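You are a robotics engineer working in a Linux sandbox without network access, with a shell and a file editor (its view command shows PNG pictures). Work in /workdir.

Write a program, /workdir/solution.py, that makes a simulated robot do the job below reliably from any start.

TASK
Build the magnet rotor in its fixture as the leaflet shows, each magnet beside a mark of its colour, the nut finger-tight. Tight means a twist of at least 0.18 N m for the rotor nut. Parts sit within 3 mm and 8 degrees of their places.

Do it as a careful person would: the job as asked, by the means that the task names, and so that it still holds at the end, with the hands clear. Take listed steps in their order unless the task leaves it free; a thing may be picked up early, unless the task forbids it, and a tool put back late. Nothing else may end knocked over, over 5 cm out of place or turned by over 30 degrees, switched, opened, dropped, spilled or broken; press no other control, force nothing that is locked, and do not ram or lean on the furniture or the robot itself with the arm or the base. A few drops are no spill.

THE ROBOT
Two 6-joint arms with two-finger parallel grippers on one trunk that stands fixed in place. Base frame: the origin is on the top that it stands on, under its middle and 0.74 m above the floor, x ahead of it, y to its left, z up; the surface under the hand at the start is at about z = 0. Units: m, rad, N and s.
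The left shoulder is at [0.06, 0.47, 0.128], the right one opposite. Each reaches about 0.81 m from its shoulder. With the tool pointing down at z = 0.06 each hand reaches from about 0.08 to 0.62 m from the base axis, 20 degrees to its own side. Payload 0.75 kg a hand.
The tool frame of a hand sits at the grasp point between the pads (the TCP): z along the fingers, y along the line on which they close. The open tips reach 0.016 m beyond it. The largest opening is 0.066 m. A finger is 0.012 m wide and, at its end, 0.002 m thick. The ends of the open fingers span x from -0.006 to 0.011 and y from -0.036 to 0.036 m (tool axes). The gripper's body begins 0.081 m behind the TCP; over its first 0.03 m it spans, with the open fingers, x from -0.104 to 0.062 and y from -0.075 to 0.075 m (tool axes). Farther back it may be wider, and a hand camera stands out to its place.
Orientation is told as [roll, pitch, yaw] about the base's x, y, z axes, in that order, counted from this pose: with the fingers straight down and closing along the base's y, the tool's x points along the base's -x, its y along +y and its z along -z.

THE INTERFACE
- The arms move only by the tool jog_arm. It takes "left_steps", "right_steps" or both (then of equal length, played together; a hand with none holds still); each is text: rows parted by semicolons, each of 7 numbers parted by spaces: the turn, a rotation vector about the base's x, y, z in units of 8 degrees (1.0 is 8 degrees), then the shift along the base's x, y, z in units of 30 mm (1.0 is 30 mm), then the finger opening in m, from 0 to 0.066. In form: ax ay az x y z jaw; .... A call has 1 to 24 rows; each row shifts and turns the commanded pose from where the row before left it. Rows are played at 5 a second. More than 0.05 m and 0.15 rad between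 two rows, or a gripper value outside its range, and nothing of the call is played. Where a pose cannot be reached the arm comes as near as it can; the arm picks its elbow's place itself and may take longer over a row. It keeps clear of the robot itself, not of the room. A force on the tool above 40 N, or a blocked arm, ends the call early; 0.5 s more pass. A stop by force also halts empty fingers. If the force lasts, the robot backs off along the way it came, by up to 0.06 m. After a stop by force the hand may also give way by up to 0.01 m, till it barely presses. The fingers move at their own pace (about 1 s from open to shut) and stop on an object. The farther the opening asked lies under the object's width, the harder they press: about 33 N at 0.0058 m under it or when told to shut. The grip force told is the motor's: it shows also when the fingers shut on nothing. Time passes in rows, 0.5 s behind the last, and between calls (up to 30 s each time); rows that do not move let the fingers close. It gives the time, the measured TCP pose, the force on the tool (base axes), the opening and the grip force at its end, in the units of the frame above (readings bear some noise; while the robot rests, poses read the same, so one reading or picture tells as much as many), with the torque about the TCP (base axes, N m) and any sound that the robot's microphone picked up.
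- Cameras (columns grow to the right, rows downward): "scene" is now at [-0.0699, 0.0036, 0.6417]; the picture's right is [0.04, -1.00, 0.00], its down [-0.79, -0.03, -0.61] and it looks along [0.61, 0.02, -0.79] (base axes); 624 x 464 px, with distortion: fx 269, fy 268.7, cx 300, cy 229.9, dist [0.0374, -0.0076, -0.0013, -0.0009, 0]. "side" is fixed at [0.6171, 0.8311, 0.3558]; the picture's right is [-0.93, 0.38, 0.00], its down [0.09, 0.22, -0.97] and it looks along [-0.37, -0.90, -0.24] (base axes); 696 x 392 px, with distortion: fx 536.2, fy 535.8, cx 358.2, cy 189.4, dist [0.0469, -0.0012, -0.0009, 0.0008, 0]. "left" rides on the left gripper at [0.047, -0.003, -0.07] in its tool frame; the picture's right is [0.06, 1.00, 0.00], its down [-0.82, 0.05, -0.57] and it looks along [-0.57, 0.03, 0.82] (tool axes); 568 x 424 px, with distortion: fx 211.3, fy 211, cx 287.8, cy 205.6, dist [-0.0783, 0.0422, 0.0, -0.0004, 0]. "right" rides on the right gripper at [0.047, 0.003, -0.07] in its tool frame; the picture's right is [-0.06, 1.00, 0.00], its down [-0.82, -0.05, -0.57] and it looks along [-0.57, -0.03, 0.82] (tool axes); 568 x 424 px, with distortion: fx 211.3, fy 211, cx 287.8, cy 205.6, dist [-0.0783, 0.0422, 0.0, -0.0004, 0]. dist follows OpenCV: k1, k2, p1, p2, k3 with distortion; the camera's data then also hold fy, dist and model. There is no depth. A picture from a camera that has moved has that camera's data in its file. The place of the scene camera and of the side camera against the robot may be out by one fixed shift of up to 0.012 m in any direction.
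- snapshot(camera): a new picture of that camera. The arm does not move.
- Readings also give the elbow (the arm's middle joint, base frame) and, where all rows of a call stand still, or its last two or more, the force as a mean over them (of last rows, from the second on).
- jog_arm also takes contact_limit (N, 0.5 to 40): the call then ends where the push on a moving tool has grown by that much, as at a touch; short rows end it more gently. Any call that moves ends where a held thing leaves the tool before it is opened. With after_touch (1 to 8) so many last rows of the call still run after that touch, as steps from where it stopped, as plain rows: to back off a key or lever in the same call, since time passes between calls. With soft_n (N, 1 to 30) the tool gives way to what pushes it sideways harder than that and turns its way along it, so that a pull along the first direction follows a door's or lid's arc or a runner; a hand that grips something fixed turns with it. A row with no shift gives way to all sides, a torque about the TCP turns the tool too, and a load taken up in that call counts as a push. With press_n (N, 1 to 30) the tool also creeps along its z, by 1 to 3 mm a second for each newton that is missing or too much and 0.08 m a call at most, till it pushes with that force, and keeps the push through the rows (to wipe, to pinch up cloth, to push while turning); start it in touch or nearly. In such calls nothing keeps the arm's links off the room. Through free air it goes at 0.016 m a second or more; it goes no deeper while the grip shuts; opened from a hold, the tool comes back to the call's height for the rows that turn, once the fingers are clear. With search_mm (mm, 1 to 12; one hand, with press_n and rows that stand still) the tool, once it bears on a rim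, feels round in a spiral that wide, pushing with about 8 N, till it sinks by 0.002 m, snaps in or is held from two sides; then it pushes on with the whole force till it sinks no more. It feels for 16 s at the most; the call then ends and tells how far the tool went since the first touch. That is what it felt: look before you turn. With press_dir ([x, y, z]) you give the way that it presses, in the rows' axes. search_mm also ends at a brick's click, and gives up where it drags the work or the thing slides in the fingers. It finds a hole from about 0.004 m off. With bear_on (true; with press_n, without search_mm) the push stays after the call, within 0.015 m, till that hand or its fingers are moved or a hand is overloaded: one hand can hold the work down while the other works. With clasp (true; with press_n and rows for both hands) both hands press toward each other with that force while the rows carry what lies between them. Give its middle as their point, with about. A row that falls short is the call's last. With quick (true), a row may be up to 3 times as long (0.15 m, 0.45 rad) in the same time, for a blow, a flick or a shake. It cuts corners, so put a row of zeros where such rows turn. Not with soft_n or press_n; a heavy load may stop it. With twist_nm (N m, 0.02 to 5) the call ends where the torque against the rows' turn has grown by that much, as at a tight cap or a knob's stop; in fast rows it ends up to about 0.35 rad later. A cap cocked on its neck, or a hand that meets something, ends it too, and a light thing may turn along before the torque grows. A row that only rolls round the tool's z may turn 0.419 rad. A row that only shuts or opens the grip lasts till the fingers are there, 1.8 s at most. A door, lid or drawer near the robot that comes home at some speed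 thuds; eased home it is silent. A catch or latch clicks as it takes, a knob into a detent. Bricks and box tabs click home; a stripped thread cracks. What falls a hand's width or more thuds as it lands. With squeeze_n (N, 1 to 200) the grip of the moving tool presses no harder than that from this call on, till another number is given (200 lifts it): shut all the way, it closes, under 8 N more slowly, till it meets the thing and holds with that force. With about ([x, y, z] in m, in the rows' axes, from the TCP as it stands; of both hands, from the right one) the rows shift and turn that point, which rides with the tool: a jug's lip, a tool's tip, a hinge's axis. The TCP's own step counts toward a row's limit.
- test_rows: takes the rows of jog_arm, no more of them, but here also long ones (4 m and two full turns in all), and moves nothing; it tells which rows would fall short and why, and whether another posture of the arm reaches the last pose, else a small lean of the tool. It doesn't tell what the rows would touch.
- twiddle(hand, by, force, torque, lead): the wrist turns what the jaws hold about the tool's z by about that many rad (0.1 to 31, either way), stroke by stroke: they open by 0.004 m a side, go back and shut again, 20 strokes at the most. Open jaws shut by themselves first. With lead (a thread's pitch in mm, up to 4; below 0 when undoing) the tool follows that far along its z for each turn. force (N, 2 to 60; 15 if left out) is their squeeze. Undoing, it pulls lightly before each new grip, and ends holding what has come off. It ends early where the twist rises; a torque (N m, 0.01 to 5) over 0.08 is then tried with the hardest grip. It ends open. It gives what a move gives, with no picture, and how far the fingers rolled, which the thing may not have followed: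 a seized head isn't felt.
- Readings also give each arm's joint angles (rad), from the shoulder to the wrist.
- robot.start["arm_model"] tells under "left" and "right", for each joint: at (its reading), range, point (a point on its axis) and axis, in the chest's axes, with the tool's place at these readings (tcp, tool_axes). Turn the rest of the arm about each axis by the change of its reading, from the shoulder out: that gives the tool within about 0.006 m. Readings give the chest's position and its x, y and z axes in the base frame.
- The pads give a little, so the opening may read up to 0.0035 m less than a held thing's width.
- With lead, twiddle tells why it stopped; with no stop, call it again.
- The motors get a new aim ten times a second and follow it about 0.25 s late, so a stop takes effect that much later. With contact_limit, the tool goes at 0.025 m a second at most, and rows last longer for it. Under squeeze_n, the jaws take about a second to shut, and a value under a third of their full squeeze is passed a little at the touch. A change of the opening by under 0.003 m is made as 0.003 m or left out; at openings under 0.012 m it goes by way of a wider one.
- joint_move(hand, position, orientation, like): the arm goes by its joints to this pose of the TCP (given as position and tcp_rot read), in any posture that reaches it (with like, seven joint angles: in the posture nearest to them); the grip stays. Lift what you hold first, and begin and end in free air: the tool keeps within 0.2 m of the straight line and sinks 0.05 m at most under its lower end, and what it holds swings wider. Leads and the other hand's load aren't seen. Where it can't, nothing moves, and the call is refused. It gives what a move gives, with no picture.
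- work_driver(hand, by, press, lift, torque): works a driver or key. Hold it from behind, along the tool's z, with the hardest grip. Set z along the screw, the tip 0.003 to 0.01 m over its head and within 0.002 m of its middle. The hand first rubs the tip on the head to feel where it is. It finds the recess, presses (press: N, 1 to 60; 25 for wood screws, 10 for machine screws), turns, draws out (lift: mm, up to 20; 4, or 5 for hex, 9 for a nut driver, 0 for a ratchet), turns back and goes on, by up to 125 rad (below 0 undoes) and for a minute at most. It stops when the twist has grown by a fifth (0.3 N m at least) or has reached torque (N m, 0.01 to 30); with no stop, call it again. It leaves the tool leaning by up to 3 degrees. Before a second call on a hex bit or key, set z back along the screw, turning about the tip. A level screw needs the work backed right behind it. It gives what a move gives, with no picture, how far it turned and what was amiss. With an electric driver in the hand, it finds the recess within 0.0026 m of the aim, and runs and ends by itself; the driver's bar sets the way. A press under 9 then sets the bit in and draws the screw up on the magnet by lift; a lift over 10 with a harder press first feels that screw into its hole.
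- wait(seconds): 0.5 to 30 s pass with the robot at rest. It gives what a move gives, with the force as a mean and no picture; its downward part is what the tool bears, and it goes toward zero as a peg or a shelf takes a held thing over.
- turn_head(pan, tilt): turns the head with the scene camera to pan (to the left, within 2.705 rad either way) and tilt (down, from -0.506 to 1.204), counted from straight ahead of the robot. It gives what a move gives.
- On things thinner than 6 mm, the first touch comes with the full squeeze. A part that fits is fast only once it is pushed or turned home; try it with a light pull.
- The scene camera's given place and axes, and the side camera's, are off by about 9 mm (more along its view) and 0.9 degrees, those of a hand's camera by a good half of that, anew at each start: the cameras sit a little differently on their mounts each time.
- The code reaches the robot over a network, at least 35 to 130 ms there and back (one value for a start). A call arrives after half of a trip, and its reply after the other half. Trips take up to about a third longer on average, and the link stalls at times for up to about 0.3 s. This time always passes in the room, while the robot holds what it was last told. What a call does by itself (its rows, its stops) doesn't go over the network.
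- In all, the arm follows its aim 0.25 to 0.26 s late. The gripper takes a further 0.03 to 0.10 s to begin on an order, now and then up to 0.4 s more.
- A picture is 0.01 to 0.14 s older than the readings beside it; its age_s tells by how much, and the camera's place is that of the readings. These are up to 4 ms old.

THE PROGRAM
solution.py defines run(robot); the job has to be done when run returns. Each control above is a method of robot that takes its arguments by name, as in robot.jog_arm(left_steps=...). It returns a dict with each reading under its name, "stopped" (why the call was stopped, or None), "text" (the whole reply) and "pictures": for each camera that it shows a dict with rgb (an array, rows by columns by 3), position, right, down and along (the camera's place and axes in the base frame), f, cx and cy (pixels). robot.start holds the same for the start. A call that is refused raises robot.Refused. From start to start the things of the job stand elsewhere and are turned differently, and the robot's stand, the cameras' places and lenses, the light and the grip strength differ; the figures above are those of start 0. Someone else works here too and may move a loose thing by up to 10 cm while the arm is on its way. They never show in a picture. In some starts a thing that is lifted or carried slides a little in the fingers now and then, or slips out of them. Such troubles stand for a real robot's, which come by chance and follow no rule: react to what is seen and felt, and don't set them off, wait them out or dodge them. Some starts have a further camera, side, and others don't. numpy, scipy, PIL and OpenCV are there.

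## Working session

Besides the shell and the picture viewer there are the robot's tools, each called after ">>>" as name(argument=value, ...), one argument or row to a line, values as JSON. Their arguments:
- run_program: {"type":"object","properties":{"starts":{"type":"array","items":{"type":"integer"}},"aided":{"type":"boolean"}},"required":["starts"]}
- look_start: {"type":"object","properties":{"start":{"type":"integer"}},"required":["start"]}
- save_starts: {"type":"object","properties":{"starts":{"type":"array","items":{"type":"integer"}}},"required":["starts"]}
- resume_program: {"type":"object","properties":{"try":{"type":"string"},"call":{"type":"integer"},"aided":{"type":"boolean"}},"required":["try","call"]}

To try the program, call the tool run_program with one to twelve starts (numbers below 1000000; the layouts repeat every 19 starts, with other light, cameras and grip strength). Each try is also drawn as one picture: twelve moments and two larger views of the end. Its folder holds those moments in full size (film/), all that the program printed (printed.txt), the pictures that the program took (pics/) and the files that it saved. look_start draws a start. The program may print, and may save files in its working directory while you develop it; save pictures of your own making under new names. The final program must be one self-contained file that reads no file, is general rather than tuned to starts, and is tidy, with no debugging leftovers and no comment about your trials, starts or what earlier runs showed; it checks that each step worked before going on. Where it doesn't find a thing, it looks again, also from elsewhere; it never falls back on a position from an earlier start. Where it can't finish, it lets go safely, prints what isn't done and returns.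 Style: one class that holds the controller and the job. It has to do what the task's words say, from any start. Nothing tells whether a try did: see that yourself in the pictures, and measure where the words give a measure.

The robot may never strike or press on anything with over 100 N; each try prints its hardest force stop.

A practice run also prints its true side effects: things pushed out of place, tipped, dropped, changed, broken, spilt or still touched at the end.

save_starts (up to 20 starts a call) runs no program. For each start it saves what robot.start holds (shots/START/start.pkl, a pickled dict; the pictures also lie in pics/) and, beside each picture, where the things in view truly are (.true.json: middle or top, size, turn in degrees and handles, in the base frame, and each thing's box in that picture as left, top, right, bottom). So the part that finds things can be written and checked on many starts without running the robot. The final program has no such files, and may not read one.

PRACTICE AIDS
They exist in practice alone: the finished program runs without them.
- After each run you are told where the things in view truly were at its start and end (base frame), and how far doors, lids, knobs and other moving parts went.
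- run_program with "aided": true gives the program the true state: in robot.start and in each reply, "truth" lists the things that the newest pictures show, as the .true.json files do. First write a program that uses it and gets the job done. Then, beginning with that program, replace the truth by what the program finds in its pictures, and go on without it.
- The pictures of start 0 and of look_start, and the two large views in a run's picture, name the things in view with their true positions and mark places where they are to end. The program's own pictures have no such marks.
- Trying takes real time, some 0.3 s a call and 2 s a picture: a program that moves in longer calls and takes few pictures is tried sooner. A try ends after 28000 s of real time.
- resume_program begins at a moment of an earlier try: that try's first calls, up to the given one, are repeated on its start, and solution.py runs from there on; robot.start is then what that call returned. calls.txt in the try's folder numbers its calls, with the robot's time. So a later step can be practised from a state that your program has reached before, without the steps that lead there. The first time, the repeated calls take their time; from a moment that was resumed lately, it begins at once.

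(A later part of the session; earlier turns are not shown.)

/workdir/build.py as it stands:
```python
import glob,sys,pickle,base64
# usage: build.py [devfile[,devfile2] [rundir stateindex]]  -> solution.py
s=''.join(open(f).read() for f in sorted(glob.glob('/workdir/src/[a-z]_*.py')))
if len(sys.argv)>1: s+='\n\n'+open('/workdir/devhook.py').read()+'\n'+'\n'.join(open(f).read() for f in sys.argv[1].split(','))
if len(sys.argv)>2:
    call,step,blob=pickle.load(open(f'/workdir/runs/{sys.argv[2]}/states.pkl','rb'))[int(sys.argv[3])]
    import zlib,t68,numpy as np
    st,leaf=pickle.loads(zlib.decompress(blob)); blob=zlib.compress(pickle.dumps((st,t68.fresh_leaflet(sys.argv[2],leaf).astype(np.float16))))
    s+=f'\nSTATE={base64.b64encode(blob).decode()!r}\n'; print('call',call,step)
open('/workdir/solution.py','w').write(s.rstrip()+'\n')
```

```bash
cd /workdir && diff -rq src src_ctx12c; python build.py && python lint.py; wc solution.py; grep -n "truth\|open(\|imwrite\|\.save" solution.py | head -20
```

```text
unused local smooth in slide
unused local corners in oblong
unused local flat in fixture_edges
unused local end in magnet_height
unused local corners in finger_solids
unused local ys in slab
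unused local pivot in nudge
unused local sight in calibrate_camera
unused local aside in travel
unused local middle in plan_spot
unused local radius in plan_spot
unused local users in plan_spot
unused local middle in tip_nut
unused local axis in tip_nut
unused local height in tip_nut
unused local yaw in tip_nut
unused local angle in tip_nut
unused globals ['magnet_edges', 'run']
unknown attrs set() unused {'__init__', 'build'}
  1999  13254 104704 solution.py
```

```bash
cd /workdir && sed -n 1,520p solution.py
```

```text
"""Builds the magnet rotor: shaft, core, red magnets, blue magnets, balance ring, nut."""
from functools import partial
from itertools import combinations, product
from types import SimpleNamespace

import cv2
import numpy as np
from scipy.ndimage import maximum_filter1d
from scipy.spatial.transform import Rotation

MM, DEG = 1e-3, np.pi / 180
X, Y, Z = np.eye(3)
DOWN = np.diag([-1.0, 1.0, -1.0])


# ---------------------------------------------------------------- poses (4 x 4 matrices)

def pose(position=(0, 0, 0), axes=None):
    result = np.eye(4)
    result[:3, 3] = position
    if axes is not None:
        result[:3, :3] = axes
    return result


def turn(vector):
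    return pose(axes=cv2.Rodrigues(np.asarray(vector, float))[0])


def twist(six):
    return pose(six[:3]) @ turn(six[3:])


def inverse(frame):
    return pose(-frame[:3, :3].T @ frame[:3, 3], frame[:3, :3].T)


def apply(frame, points):
    return np.asarray(points, float) @ frame[:3, :3].T + frame[:3, 3]


def gap(start, end):
    """Shift and rotation vector, in the outer axes, that take one pose to another."""
    return np.r_[end[:3, 3] - start[:3, 3], Rotation.from_matrix(end[:3, :3] @ start[:3, :3].T).as_rotvec()]


def norm(vector):
    return np.linalg.norm(vector, axis=-1)


def wrap(angle, period=2 * np.pi):
    return (angle + period / 2) % period - period / 2


def heading(vector):
    return np.arctan2(vector[1], vector[0])


def bearing(angle):
    return np.array([np.cos(angle), np.sin(angle), 0.0])


def swing(start, end):
    """The least rotation that takes one direction to another."""
    axis = np.cross(start, end)
    return turn(axis / (norm(axis) + 1e-12) * np.arctan2(norm(axis), np.dot(start, end)))


def upright(frame):
    return pose(frame[:3, 3], swing(frame[:3, 2], Z)[:3, :3] @ frame[:3, :3])


def at_height(frame, height):
    return pose((height - frame[2, 3]) * Z) @ frame


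def tool_pose(position, yaw, lean=0.0):
    """Fingers down with the camera behind; a lean tips the fingers forward, along the yaw."""
    return pose(position) @ turn(yaw * Z) @ turn(-lean * Y) @ pose(axes=DOWN)


# ---------------------------------------------------------------- pictures and edge fitting

GAMMA = 2.2
BENCH_HUE = np.array([-0.18, 0.0, -0.17])


def balanced(rgb):
    """A picture freed of its colour cast, by the green of the bench top. Glare stays white."""
    rgb = np.asarray(rgb, np.float32)
    logs = np.log(rgb[::4, ::4].reshape(-1, 3) + 10)
    hues = logs - logs[:, 1:2]
    bench = (logs.argmax(1) == 1) & (hues.sum(1) < -0.2) & (logs[:, 1] > 4.3)
    cast = np.median(hues[bench], 0) - BENCH_HUE if bench.mean() > 0.03 else np.zeros(3)
    return np.clip(rgb * np.exp(-1.06 * np.clip(cast, -0.2, 0.2)), 255 - 2 * (255 - rgb), 255).astype(np.float32)


def to_view(picture):
    axes = Rotation.from_matrix(np.c_[picture["right"], picture["down"], picture["along"]]).as_matrix()
    image = balanced(picture["rgb"])
    return SimpleNamespace(image=image, light=image ** GAMMA, pose=pose(picture["position"], axes),
                           focus=np.array([picture["f"], picture.get("fy", picture["f"])]),
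                           middle=np.array([picture["cx"], picture["cy"]]),
                           lens=np.array(picture.get("dist", np.zeros(5)), float), hidden=None)


def project(view, points):
    local = apply(inverse(view.pose), points)
    x, y = (np.clip(local[..., i] / np.maximum(local[..., 2], 1e-3), -2.2, 2.2) for i in (0, 1))
    r = x * x + y * y
    k1, k2, p1, p2, k3 = view.lens
    scale = 1 + r * (k1 + r * (k2 + r * k3))
    bent = [x * scale + 2 * p1 * x * y + p2 * (r + 2 * x * x), y * scale + p1 * (r + 2 * y * y) + 2 * p2 * x * y]
    return np.stack(bent, -1) * view.focus + view.middle


def sample(image, pixels):
    grid = pixels.astype(np.float32).reshape(-1, pixels.shape[-2], 2)
    values = cv2.remap(image, grid[..., 0], grid[..., 1], cv2.INTER_LINEAR, borderMode=cv2.BORDER_REPLICATE)
    return values.reshape(pixels.shape[:-1] + image.shape[2:])


def in_sight(view, pixels):
    size = np.array(view.image.shape[1::-1])
    inside = ((pixels > 2) & (pixels < size - 3)).all(-1)
    if view.hidden is not None:
        column, row = np.moveaxis(np.clip(pixels, 0, size - 1).astype(int), -1, 0)
        inside &= view.hidden[row, column] == 0
    return inside


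def hide(view, *solids):
    """The same view with the convex hulls of some point sets marked as covered."""
    hidden = np.zeros(view.image.shape[:2], np.uint8) if view.hidden is None else view.hidden.copy()
    for points in solids:
        hull = cv2.convexHull(np.round(project(view, points)).astype(np.int32))
        cv2.fillConvexPoly(hidden, hull, 1)
        cv2.polylines(hidden, [hull], True, 1, 4)
    return SimpleNamespace(**{**vars(view), "hidden": hidden})


def outline_pixels(view, frame, edges):
    """Where edge points fall in the picture, with the outward normal and the tangent there."""
    pixels = project(view, apply(frame, edges[:, :3]))
    along = project(view, apply(frame, edges[:, :3] + 1e-4 * edges[:, 3:6])) - pixels
    along /= norm(along)[:, None] + 1e-12
    return pixels, np.c_[-along[:, 1], along[:, 0]], along


def trace(view, frame, edges, reach):
    """The picture's edge next to each model point, within reach pixels, of the colour step it asks for."""
    pixels, out, along = outline_pixels(view, frame, edges)
    steps = np.arange(-reach - 2, reach + 2.1, 0.5)
    strip = (pixels[:, None, None] + steps[:, None, None] * out[:, None, None]
             + np.array([-1.5, -0.5, 0.5, 1.5])[:, None] * along[:, None, None])
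    profile = sample(view.light, strip).mean(2)
    level = (profile.mean((1, 2), keepdims=True) + 20 ** GAMMA) ** (1 - 1 / GAMMA)
    change = (profile[:, 5:-1] - profile[:, 1:-5]) / (GAMMA * level)
    slope = np.where(edges[:, 6:].any(1)[:, None], (change * edges[:, None, 6:]).sum(-1), 0.4 * norm(change))
    steps, middle = steps[4:-4], slope[:, 1:-1]
    peaks = (middle >= slope[:, 2:]) & (middle > slope[:, :-2]) & (middle > 3)
    merit = peaks * np.sqrt(np.abs(middle)) * np.exp(-0.5 * (steps / reach) ** 2)
    best, rows = merit.argmax(1), np.arange(len(edges))
    before, at, after = (slope[rows, best + i] for i in range(3))
    offset = steps[best] + 0.25 * (before - after) / np.minimum(before - 2 * at + after, -1e-6) * (merit.max(1) > 0)
    visible = in_sight(view, pixels)
    return pixels + offset[:, None] * out, out, visible & (merit.max(1) > 0), visible


def fit(view, model, guess, doubt, reaches=(4, 3, 2, 1.5)):
    """Pose of a model from its edges. doubt: how far the guess may be out along and about its own axes.

    Returns the pose and the share of the visible edge points that agree with it."""
    six, doubt = np.zeros(6), np.asarray(doubt, float)
    for reach in reaches:
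        edges = model(apply(inverse(guess @ twist(six)), view.pose[:3, 3]))
        found, out, good, visible = trace(view, guess @ twist(six), edges, reach)
        if good.sum() < 8:
            return guess, 0.0

        def misses(values):
            return ((project(view, apply(guess @ twist(values), edges[good, :3])) - found[good]) * out[good]).sum(1)

        slopes = np.array([(misses(six + 1e-5 * unit) - misses(six)) / 1e-5 for unit in np.eye(6)]).T
        for _ in range(5):
            miss = misses(six)
            weight = 1 / (1 + (miss / (reach / 4)) ** 2) / max(0.8, reach / 2) ** 2
            six -= np.linalg.solve(slopes.T @ (slopes * weight[:, None]) + np.diag(doubt ** -2),
                                   slopes.T @ (weight * miss) + six / doubt ** 2)
    agree = np.sum(np.abs(misses(six)) < 0.8)
    return guess @ twist(six), agree / max(visible.sum(), 0.3 * len(edges))


def support(view, frame, model):
    """How much of a model's colour steps the picture shows at this very pose."""
    edges = model(apply(inverse(frame), view.pose[:3, 3]))
    if not len(edges):
        return 0.0
    pixels, out, _ = outline_pixels(view, frame, edges)
    left, right = sample(view.image, np.stack([pixels - 1.2 * out, pixels + 1.2 * out]))
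    return np.clip(((right - left) * edges[:, 6:]).sum(1), -8, 12) @ in_sight(view, pixels)


def best_turn(sightings, model, period=2 * np.pi):
    """The turn about a thing's own axis that its pictures support best, and the lead over any other."""
    angles = np.arange(0, period, 2 * DEG)
    scores = np.array([sum(support(view, frame @ turn(angle * Z), model) for view, frame in sightings)
                       for angle in angles])
    scores = (2 * scores + np.roll(scores, 1) + np.roll(scores, -1)) / 4
    best = angles[scores.argmax()]
    return best, scores.max() - scores[np.abs(wrap(angles - best, period)) > 20 * DEG].max()


def slide(view, model, guess, span):
    """Shifts a guess across the line of sight, by up to span pixels, to where its edges fit best."""
    edges = model(apply(inverse(guess), view.pose[:3, 3]))
    pixels, out, _ = outline_pixels(view, guess, edges)
    smooth = cv2.GaussianBlur(view.image, (0, 0), 1.3)
    slopes = np.stack([cv2.Sobel(smooth, -1, *order) / 8 for order in ((1, 0), (0, 1))], -1)
    if view.hidden is not None:
        slopes[view.hidden > 0] = 0
    slopes = np.pad(slopes, ((2 * span, 2 * span), (2 * span, 2 * span), (0, 0), (0, 0)))
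    votes = np.zeros((2 * span + 1, 2 * span + 1))
    for (column, row), normal, colour in zip(np.round(pixels).astype(int) + span, out, edges[:, 6:]):
        patch = slopes[max(row, 0):row + 2 * span + 1, max(column, 0):column + 2 * span + 1]
        if min(row, column) >= 0 and patch.shape[:2] == votes.shape:
            across = patch @ normal
            step = across @ colour if colour.any() else 0.3 * norm(across)
            votes += np.clip(step, -2, 5) - np.minimum(0.15 * norm(patch @ [normal[1], -normal[0]]), 2.5)
    row, column = np.unravel_index(votes.argmax(), votes.shape)
    centre = apply(guess, edges[:, :3].mean(0))
    sight = centre - view.pose[:3, 3]
    across = np.linalg.svd(sight[None])[2][1:]
    per_metre = (project(view, centre + 1e-4 * across) - project(view, centre)) / 1e-4
    return pose(np.linalg.solve(per_metre.T, [column - span, row - span]) @ across) @ guess


def locate(view, model, guess, span):
    """The pose of a model that shows within span pixels of a guess, and the quality of that fit.

    The guess may be out by a shift across the view or along the table, by a turn of the camera, or by a tilt."""
    def starts():
        eye, slid = view.pose[:3, 3], slide(view, model, guess, span)
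        ray = slid[:3, 3] - eye
        yield from (slid, guess, pose(eye) @ swing(guess[:3, 3] - eye, ray) @ pose(-eye) @ guess)
        yield slide(view, model, pose(ray * (guess[2, 3] - slid[2, 3]) / ray[2]) @ slid, 15)
        if best[1] < 0.7:
            yield from (slide(view, model, guess @ turn(3 * DEG * axis), span) for axis in (X, Y, -X, -Y))

    best = guess, 0.0
    for start in starts():
        rough, _ = fit(view, model, start, [0.015] * 3 + [0.05] * 3, (8, 5, 3))
        seen, quality = fit(view, model, rough, [0.01] * 3 + [0.03] * 3)
        if quality > best[1] + 0.03:
            best = seen, quality
        if best[1] > 0.85:
            break
    return best


# Edge models are rows of point, tangent and the colour step from the tangent's left to its right.
ANY = (0.0, 0.0, 0.0)
TO_TABLE = (-1.0, 1.0, 0.0)
TO_BRIGHT = (0.2, 0.2, 0.2)
TO_DARK = (-0.2, -0.2, -0.2)
FROM_BRASS = (-0.9, 0.5, 0.3)
FROM_YELLOW = (-0.25, -0.25, 0.5)
FROM_COLOUR = {"red": (-0.5, 0.25, 0.25), "blue": (0.4, 0.1, -0.5)}


def line(start, end, count, step, trim=0.12):
    start, end = np.array(start, float), np.array(end, float)
    share = np.linspace(trim, 1 - trim, count)[:, None]
    return np.c_[start + share * (end - start), np.tile(np.r_[(end - start) / norm(end - start), step], (count, 1))]


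def arc(radius, height, count, step, first=0.0, last=2 * np.pi):
    angle = first + (last - first) * (np.arange(count) + 0.5) / count
    cos, sin = np.cos(angle), np.sin(angle)
    return np.c_[radius * cos, radius * sin, np.full(count, height), -sin, cos, 0 * cos, np.tile(step, (count, 1))]


def oblong(x0, x1, half, height, counts, step, trim=0.15):
    corners = [(x0, -half, height), (x1, -half, height), (x1, half, height), (x0, half, height)]
    return np.vstack([line(corners[i], corners[(i + 1) % 4], counts[i % 2], step, trim) for i in range(4)])


def flanks(eye, radius, low, high, count, step):
    """The two lines along which an upright cylinder is seen to end."""
    spread = np.arccos(min(radius / max(norm(eye[:2]), 1e-6), 1.0))
    right, left = (radius * bearing(heading(eye) + side * spread) for side in (1, -1))
    return np.vstack([line(right + low * Z, right + high * Z, count, step),
                      line(left + high * Z, left + low * Z, count, step)])


def moved(frame, edges):
    return np.c_[apply(frame, edges[:, :3]), edges[:, 3:6] @ frame[:3, :3].T, edges[:, 6:]]


# ---------------------------------------------------------------- the things of the job
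# Each has its origin in the middle of its foot. Keys and keyways point along -x.

PLATE_TOP, BOSS_TOP, COLLAR_TOP, SHAFT_TOP = 0.010, 0.038, 0.047, 0.120
CORE_HEIGHT, RING_HEIGHT, NUT_HEIGHT = 0.040, 0.009, 0.011
MAGNET = np.array([0.018, 0.005, 0.040])
LEAFLET_LEAN = 29 * DEG
SLOT_RADIUS, TRAY_TOP, POCKET, STAND_TOP, TIPS = 0.021, 0.006, 0.016, 0.045, 0.0157


def plate_edges(eye, half_x, half_y, rim):
    sides = []
    for k, (out, along) in enumerate([(half_x, half_y), (half_y, half_x)] * 2):
        height = 0.001 if eye @ bearing(k * np.pi / 2) > out else rim
        side = line((out, -along, height), (out, along, height), 18, TO_TABLE, 0.08)
        sides.append(moved(turn(k * np.pi / 2 * Z), side))
    return np.vstack(sides)


def base_edges(eye):
    return np.vstack([plate_edges(eye, 0.05, 0.06, 0.0086),
                      oblong(-0.0429, -0.033, 0.0279, PLATE_TOP, (3, 16), FROM_YELLOW)])


def fixture_edges(eye):
    top = BOSS_TOP - 0.0003
    flat = line((0.022, -0.0125, top), (0.022, 0.0125, top), 8, TO_DARK)
    return np.vstack([base_edges(eye), arc(0.00713, top, 16, TO_BRIGHT, -2.4, 2.4),
                      oblong(-0.0217, -0.0118, 0.0017, top, (4, 1), FROM_YELLOW, 0.25)]
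                     + [moved(turn(k * np.pi / 3 * Z), flat) for k in range(6)])


def rim_edges(eye, radius, height, step=FROM_BRASS):
    """The upper rim of a brass disc, but for the stretch where its side shows."""
    skip = np.arccos(min(radius / max(norm(eye[:2]), 1e-6), 1.0))
    return arc(radius, height, 44, step, heading(eye) + skip, heading(eye) + 2 * np.pi - skip)


def pilot_edges(eye):
    near = heading(eye)
    return np.vstack([arc(0.00454, SHAFT_TOP, 14, ANY), arc(0.00605, 0.1185, 8, ANY, near - 1.2, near + 1.2),
                      flanks(eye, 0.00605, 0.110, 0.118, 4, ANY)])


def shaft_edges(eye):
    near, rim = heading(eye), rim_edges(eye, 0.028, COLLAR_TOP)
    return np.vstack([rim[rim[:, :3] @ bearing(near) > -0.026], pilot_edges(eye),
                      arc(0.0278, COLLAR_TOP, 8, ANY, near - 0.7, near + 0.7),
                      flanks(eye, 0.00705, 0.096, 0.107, 5, ANY)])


def held_shaft_edges(eye):
    """From close by the ends of the thread show as well, between a body and a pilot that mirror what is near."""
    near = heading(eye)
    return np.vstack([shaft_edges(eye), arc(0.007, 0.1102, 10, (1.0, -0.9, 0.0), near - 0.5, near + 0.5),
                      arc(0.007, 0.0918, 6, (0.3, 0.3, -0.8), near - 0.45, near + 0.45)])


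def key_turn(sightings):
    """The turn of the shaft at which pictures show the dark end of its key, and whether they do show it.

    If not, the turn is that of the side which they face least."""
    angles = np.arange(0, 360, 2) * DEG
    heights = np.array([[79.5, 81, 82.5], [71.5, 73, 74.5], [86.5, 87.5, 88.5]]) * MM
    points = -0.008 * np.c_[np.cos(angles), np.sin(angles), 0 * angles] + heights[..., None, None] * Z
    darkness, facing, nearness = np.zeros((3, len(angles)))
    for view, shaft in sightings:
        aside = wrap(angles - heading(-apply(inverse(shaft), view.pose[:3, 3])))
        end, below, above = np.log(sample(view.image, project(view, apply(shaft, points)))[..., 0] + 10).mean(1)
        weight = np.maximum(1 - np.abs(aside) / (55 * DEG), 0)
        darkness += weight * (0.4 * below + 0.6 * above - end)
        facing += weight
        nearness += np.cos(aside)
    darkness = darkness / (facing + 0.15)
    darkness = sum(np.roll(darkness, step) * (9 - abs(step)) for step in range(-8, 9)) / 81
    best = darkness.argmax()
    shown = darkness[best] > 0.13 and facing[best] > 0.35
    return angles[best if shown else nearness.argmin()], shown


def slot_colour(slot):
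    return "red" if slot % 2 else "blue"


def core_rims(eye):
    return np.vstack([arc(0.029, CORE_HEIGHT, 48, ANY), arc(0.0083, CORE_HEIGHT, 16, TO_BRIGHT),
                      arc(0.0186, CORE_HEIGHT, 24, TO_DARK), arc(0.0243, CORE_HEIGHT, 24, TO_BRIGHT)])


def core_edges(eye, filled=()):
    parts = [arc(0.029, CORE_HEIGHT, 48, ANY), arc(0.00815, CORE_HEIGHT, 16, TO_BRIGHT, -2.4, 2.4)]
    for slot in range(6):
        mark = oblong(0.0126, 0.0169, 0.0046, CORE_HEIGHT, (2, 3), FROM_COLOUR[slot_colour(slot)], 0.25)
        mouth = oblong(0.0182, 0.0238, 0.0093, CORE_HEIGHT, (3, 7), TO_BRIGHT)
        parts.append(moved(turn(slot * np.pi / 3 * Z), mark if slot in filled else np.vstack([mark, mouth])))
    return np.vstack(parts)


def keyway_edges(eye):
    return np.vstack([line((-0.0082, y, CORE_HEIGHT), (-0.0109, y, CORE_HEIGHT), 4, TO_BRIGHT if y > 0 else TO_DARK)
                      for y in (0.0027, -0.0027)]
                     + [line((-0.0109, 0.0027, CORE_HEIGHT), (-0.0109, -0.0027, CORE_HEIGHT), 6, TO_BRIGHT),
                        arc(0.00815, CORE_HEIGHT, 6, TO_DARK, np.pi - 0.25, np.pi + 0.25)])


def ring_edges(eye, step=FROM_BRASS):
    near = heading(eye)
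    return np.vstack([rim_edges(eye, 0.028, RING_HEIGHT, step), arc(0.0084, RING_HEIGHT, 16, ANY),
                      arc(0.0278, RING_HEIGHT, 8, ANY, near - 0.7, near + 0.7)])


def nut_edges(eye):
    far = heading(-eye)
    return np.vstack([arc(0.01144, NUT_HEIGHT, 36, ANY), arc(0.00844, NUT_HEIGHT, 12, ANY, far - 1.9, far + 1.9),
                      arc(0.00703, 0.0095, 24, ANY), arc(0.00703, 0.0016, 8, ANY, far - 0.8, far + 0.8)])


def hexagon_turn(view, nut):
    """The least turn that puts the nut's corners, which show grey beside its top, on its x axis."""
    rings = np.array([arc(radius, 0.0104, 72, ANY)[:, :3] for radius in (0.0124, 0.0128)])
    pixels = project(view, apply(nut, rings))
    red, green, blue = np.moveaxis(np.log(sample(view.image, pixels) + 10), -1, 0)
    grey, seen = red + blue - 2 * green + 0.15 * green, in_sight(view, pixels)
    return np.angle(np.sum(seen * (grey - np.median(grey)) * np.exp(6j * np.arctan2(rings[..., 1], rings[..., 0])))) / 6


def magnet_edges(eye, colour, covered=0.0):
    """The outline of a magnet with rounded edges, above the height to which a pocket covers it."""
    rounding, middle = 0.0007, MAGNET * Z / 2
    inner, sides = MAGNET / 2 - rounding, [np.zeros((0, 9))]
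    for along, size in zip(np.eye(3), MAGNET):
        for signs in ((1, 1), (1, -1), (-1, 1), (-1, -1)):
            quadrant = signs[0] * np.roll(along, 1) + signs[1] * np.roll(along, 2)
            for way in (along, -along):
                normal = np.cross(way, eye - middle - quadrant * inner)
                if (normal * quadrant >= 0).all():
                    spot = middle + quadrant * inner + rounding * normal / norm(normal)
                    sides.append(line(spot - way * inner, spot + way * inner, 5 + int(size / 0.004),
                                      FROM_COLOUR[colour], 0.08))
    edges = np.vstack(sides)
    return edges[edges[:, 2] >= covered]


def drum_edges(eye, radius, low, high, step=TO_TABLE):
    """The outline of a cylinder, seen from any side."""
    near, spread = heading(eye), np.arccos(min(radius / max(norm(eye[:2]), 1e-6), 1.0))
    edges = [flanks(eye, radius, low, high, int((high - low) / 0.003), step)] * bool(spread)
    for height, outward in ((low, -1), (high, 1)):
        side = np.sign(eye[2] - height)
        first, last = (spread, 2 * np.pi - spread) if side == outward else (-spread, spread)
        edges.append(arc(radius, height, int(radius * (last - first) / 0.003), side * np.array(step), near + first, near + last))
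    return np.vstack(edges)


def fallen_shaft_edges(eye):
    stem = np.vstack([drum_edges(eye, 0.007, 0, 0.028, ANY), drum_edges(eye, 0.006, 0.110, SHAFT_TOP, ANY),
                      flanks(eye, 0.008, 0.03, 0.092, 18, ANY), flanks(eye, 0.007, 0.093, 0.109, 5, ANY)])
    share = (0.044 - stem[:, 2:3]) / (eye[2] - stem[:, 2:3])
    covered = (np.abs(share[:, 0] - 0.5) < 0.5) & (norm(stem[:, :2] + share * (eye[:2] - stem[:, :2])) < 0.03)
    return np.vstack([drum_edges(eye, 0.028, 0.041, COLLAR_TOP, (-0.6, 0.1, 0.6)), stem[~covered]])


def tint(rgb, colour):
    """How strongly pixels have a magnet's colour: above 0.3 on magnets, below 0.2 on all else but the marks."""
    red, green, blue = np.moveaxis(np.log(rgb + 10), -1, 0)
    glaring = rgb[..., 2] > 245
    return red - np.maximum(green, blue) if colour == "red" else blue - np.maximum(green * ~glaring, red)


def slid_magnet(view, magnet, colour):
    """Where a magnet has slid and swivelled to between the fingers, and how well the picture bears that out.

    The hand's camera sees it edge on: its foot, then a bright side, then a dull top."""
    eye = apply(inverse(magnet), view.pose[:3, 3])
    near = np.sign(eye[0])

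    def angle(x, z):
        return np.arctan2(near * (eye[0] - x), eye[2] - z)

    def shows(step):
        return np.tanh(3 * maximum_filter1d(step, 11))

    x, z = (np.interp(np.arange(0, 3, 0.005), range(4), way) * MM
            for way in (near * np.array([32, 9, 9, -28]), [0, 0, 40, 40]))
    steps = np.arange(angle(x[0], z[0]), angle(x[-1], z[-1]), 0.001)
    x, z = (np.interp(steps, angle(x, z), way) for way in (x, z))
    path = np.array([np.c_[x, np.full(len(x), y), z] for y in (-MM, 0, MM)])
    rgb = sample(view.image, project(view, apply(magnet, path))).mean(0)
    strength, light = tint(rgb, colour), np.log(rgb.max(1) + 10)
    no_side, no_top = np.cumsum(strength < np.array([[0.15], [-0.02]]), 1) / 20
    gain, dimming = np.roll(strength, -6) - np.roll(strength, 6), np.roll(light, 6) - np.roll(light, -6)

    shift, drop, tilt = np.meshgrid(np.arange(-5, 5.1, 0.5) * MM, np.arange(-9, 9.1, 0.5) * MM, np.arange(-30, 31) * DEG)
    corners = [(shift + across * np.cos(tilt) + up * np.sin(tilt), 0.035 - drop + up * np.cos(tilt) - across * np.sin(tilt))
               for across, up in MM * np.array([(8.7 * near, -34.7), (8.7 * near, 4.7), (-8.7 * near, 4.7)])]
    foot, crease, end = (np.clip((angle(*corner) - steps[0]) * 1000, 9, len(steps) - 9).astype(int) for corner in corners)
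    foot = np.minimum(foot, crease)
    scores = (shows(gain)[foot - 7] + shows(dimming)[crease + 6] + shows(-gain)[end - 4]
              - np.abs(no_side[crease - 4] - no_side[foot + 4]) - np.abs(no_top[end - 8] - no_top[crease]))
    change = norm(np.stack([shift / 0.002, drop / 0.005, tilt / 0.3], -1))
    best = np.unravel_index((scores - 0.25 * change).argmax(), scores.shape)
    return magnet @ pose([shift[best], 0, 0.035 - drop[best]]) @ turn(tilt[best] * Y) @ pose(-0.035 * Z), scores[best] / 3


def magnet_height(view, seat, colour):
    """How far a magnet stands out of its slot, or None where the slot shows no such magnet."""
    heights = np.arange(0, 0.05, 0.002)
    ends = MM * np.array([[(end + x, y, 40) for x in (-1, 0, 1) for y in (-1, 0, 1)] for end in (-6, 6)])
    rgb = sample(view.image, project(view, apply(seat, ends + heights[:, None, None, None] * Z)))
    shown = tint(np.median(rgb, 2), colour).min(1) > 0.22
    return heights[shown.argmin()] - 0.008 if shown[0] else None


def shows_magnet(view, magnet, colour):
    pixels = project(view, apply(magnet, MM * np.array([[(x, 0, z) for x in (-5, 0, 5) for z in (26, 31, 36)]])))
    return np.median(tint(sample(view.image, pixels), colour)) > 0.22


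def coloured_area(view, magnet, colour):
    """By how many pixels those of a magnet's colour outnumber the others within its outline."""
    hull = cv2.convexHull(np.round(16 * project(view, apply(magnet, PARTS[colour].solids[0]))).astype(np.int32))
```

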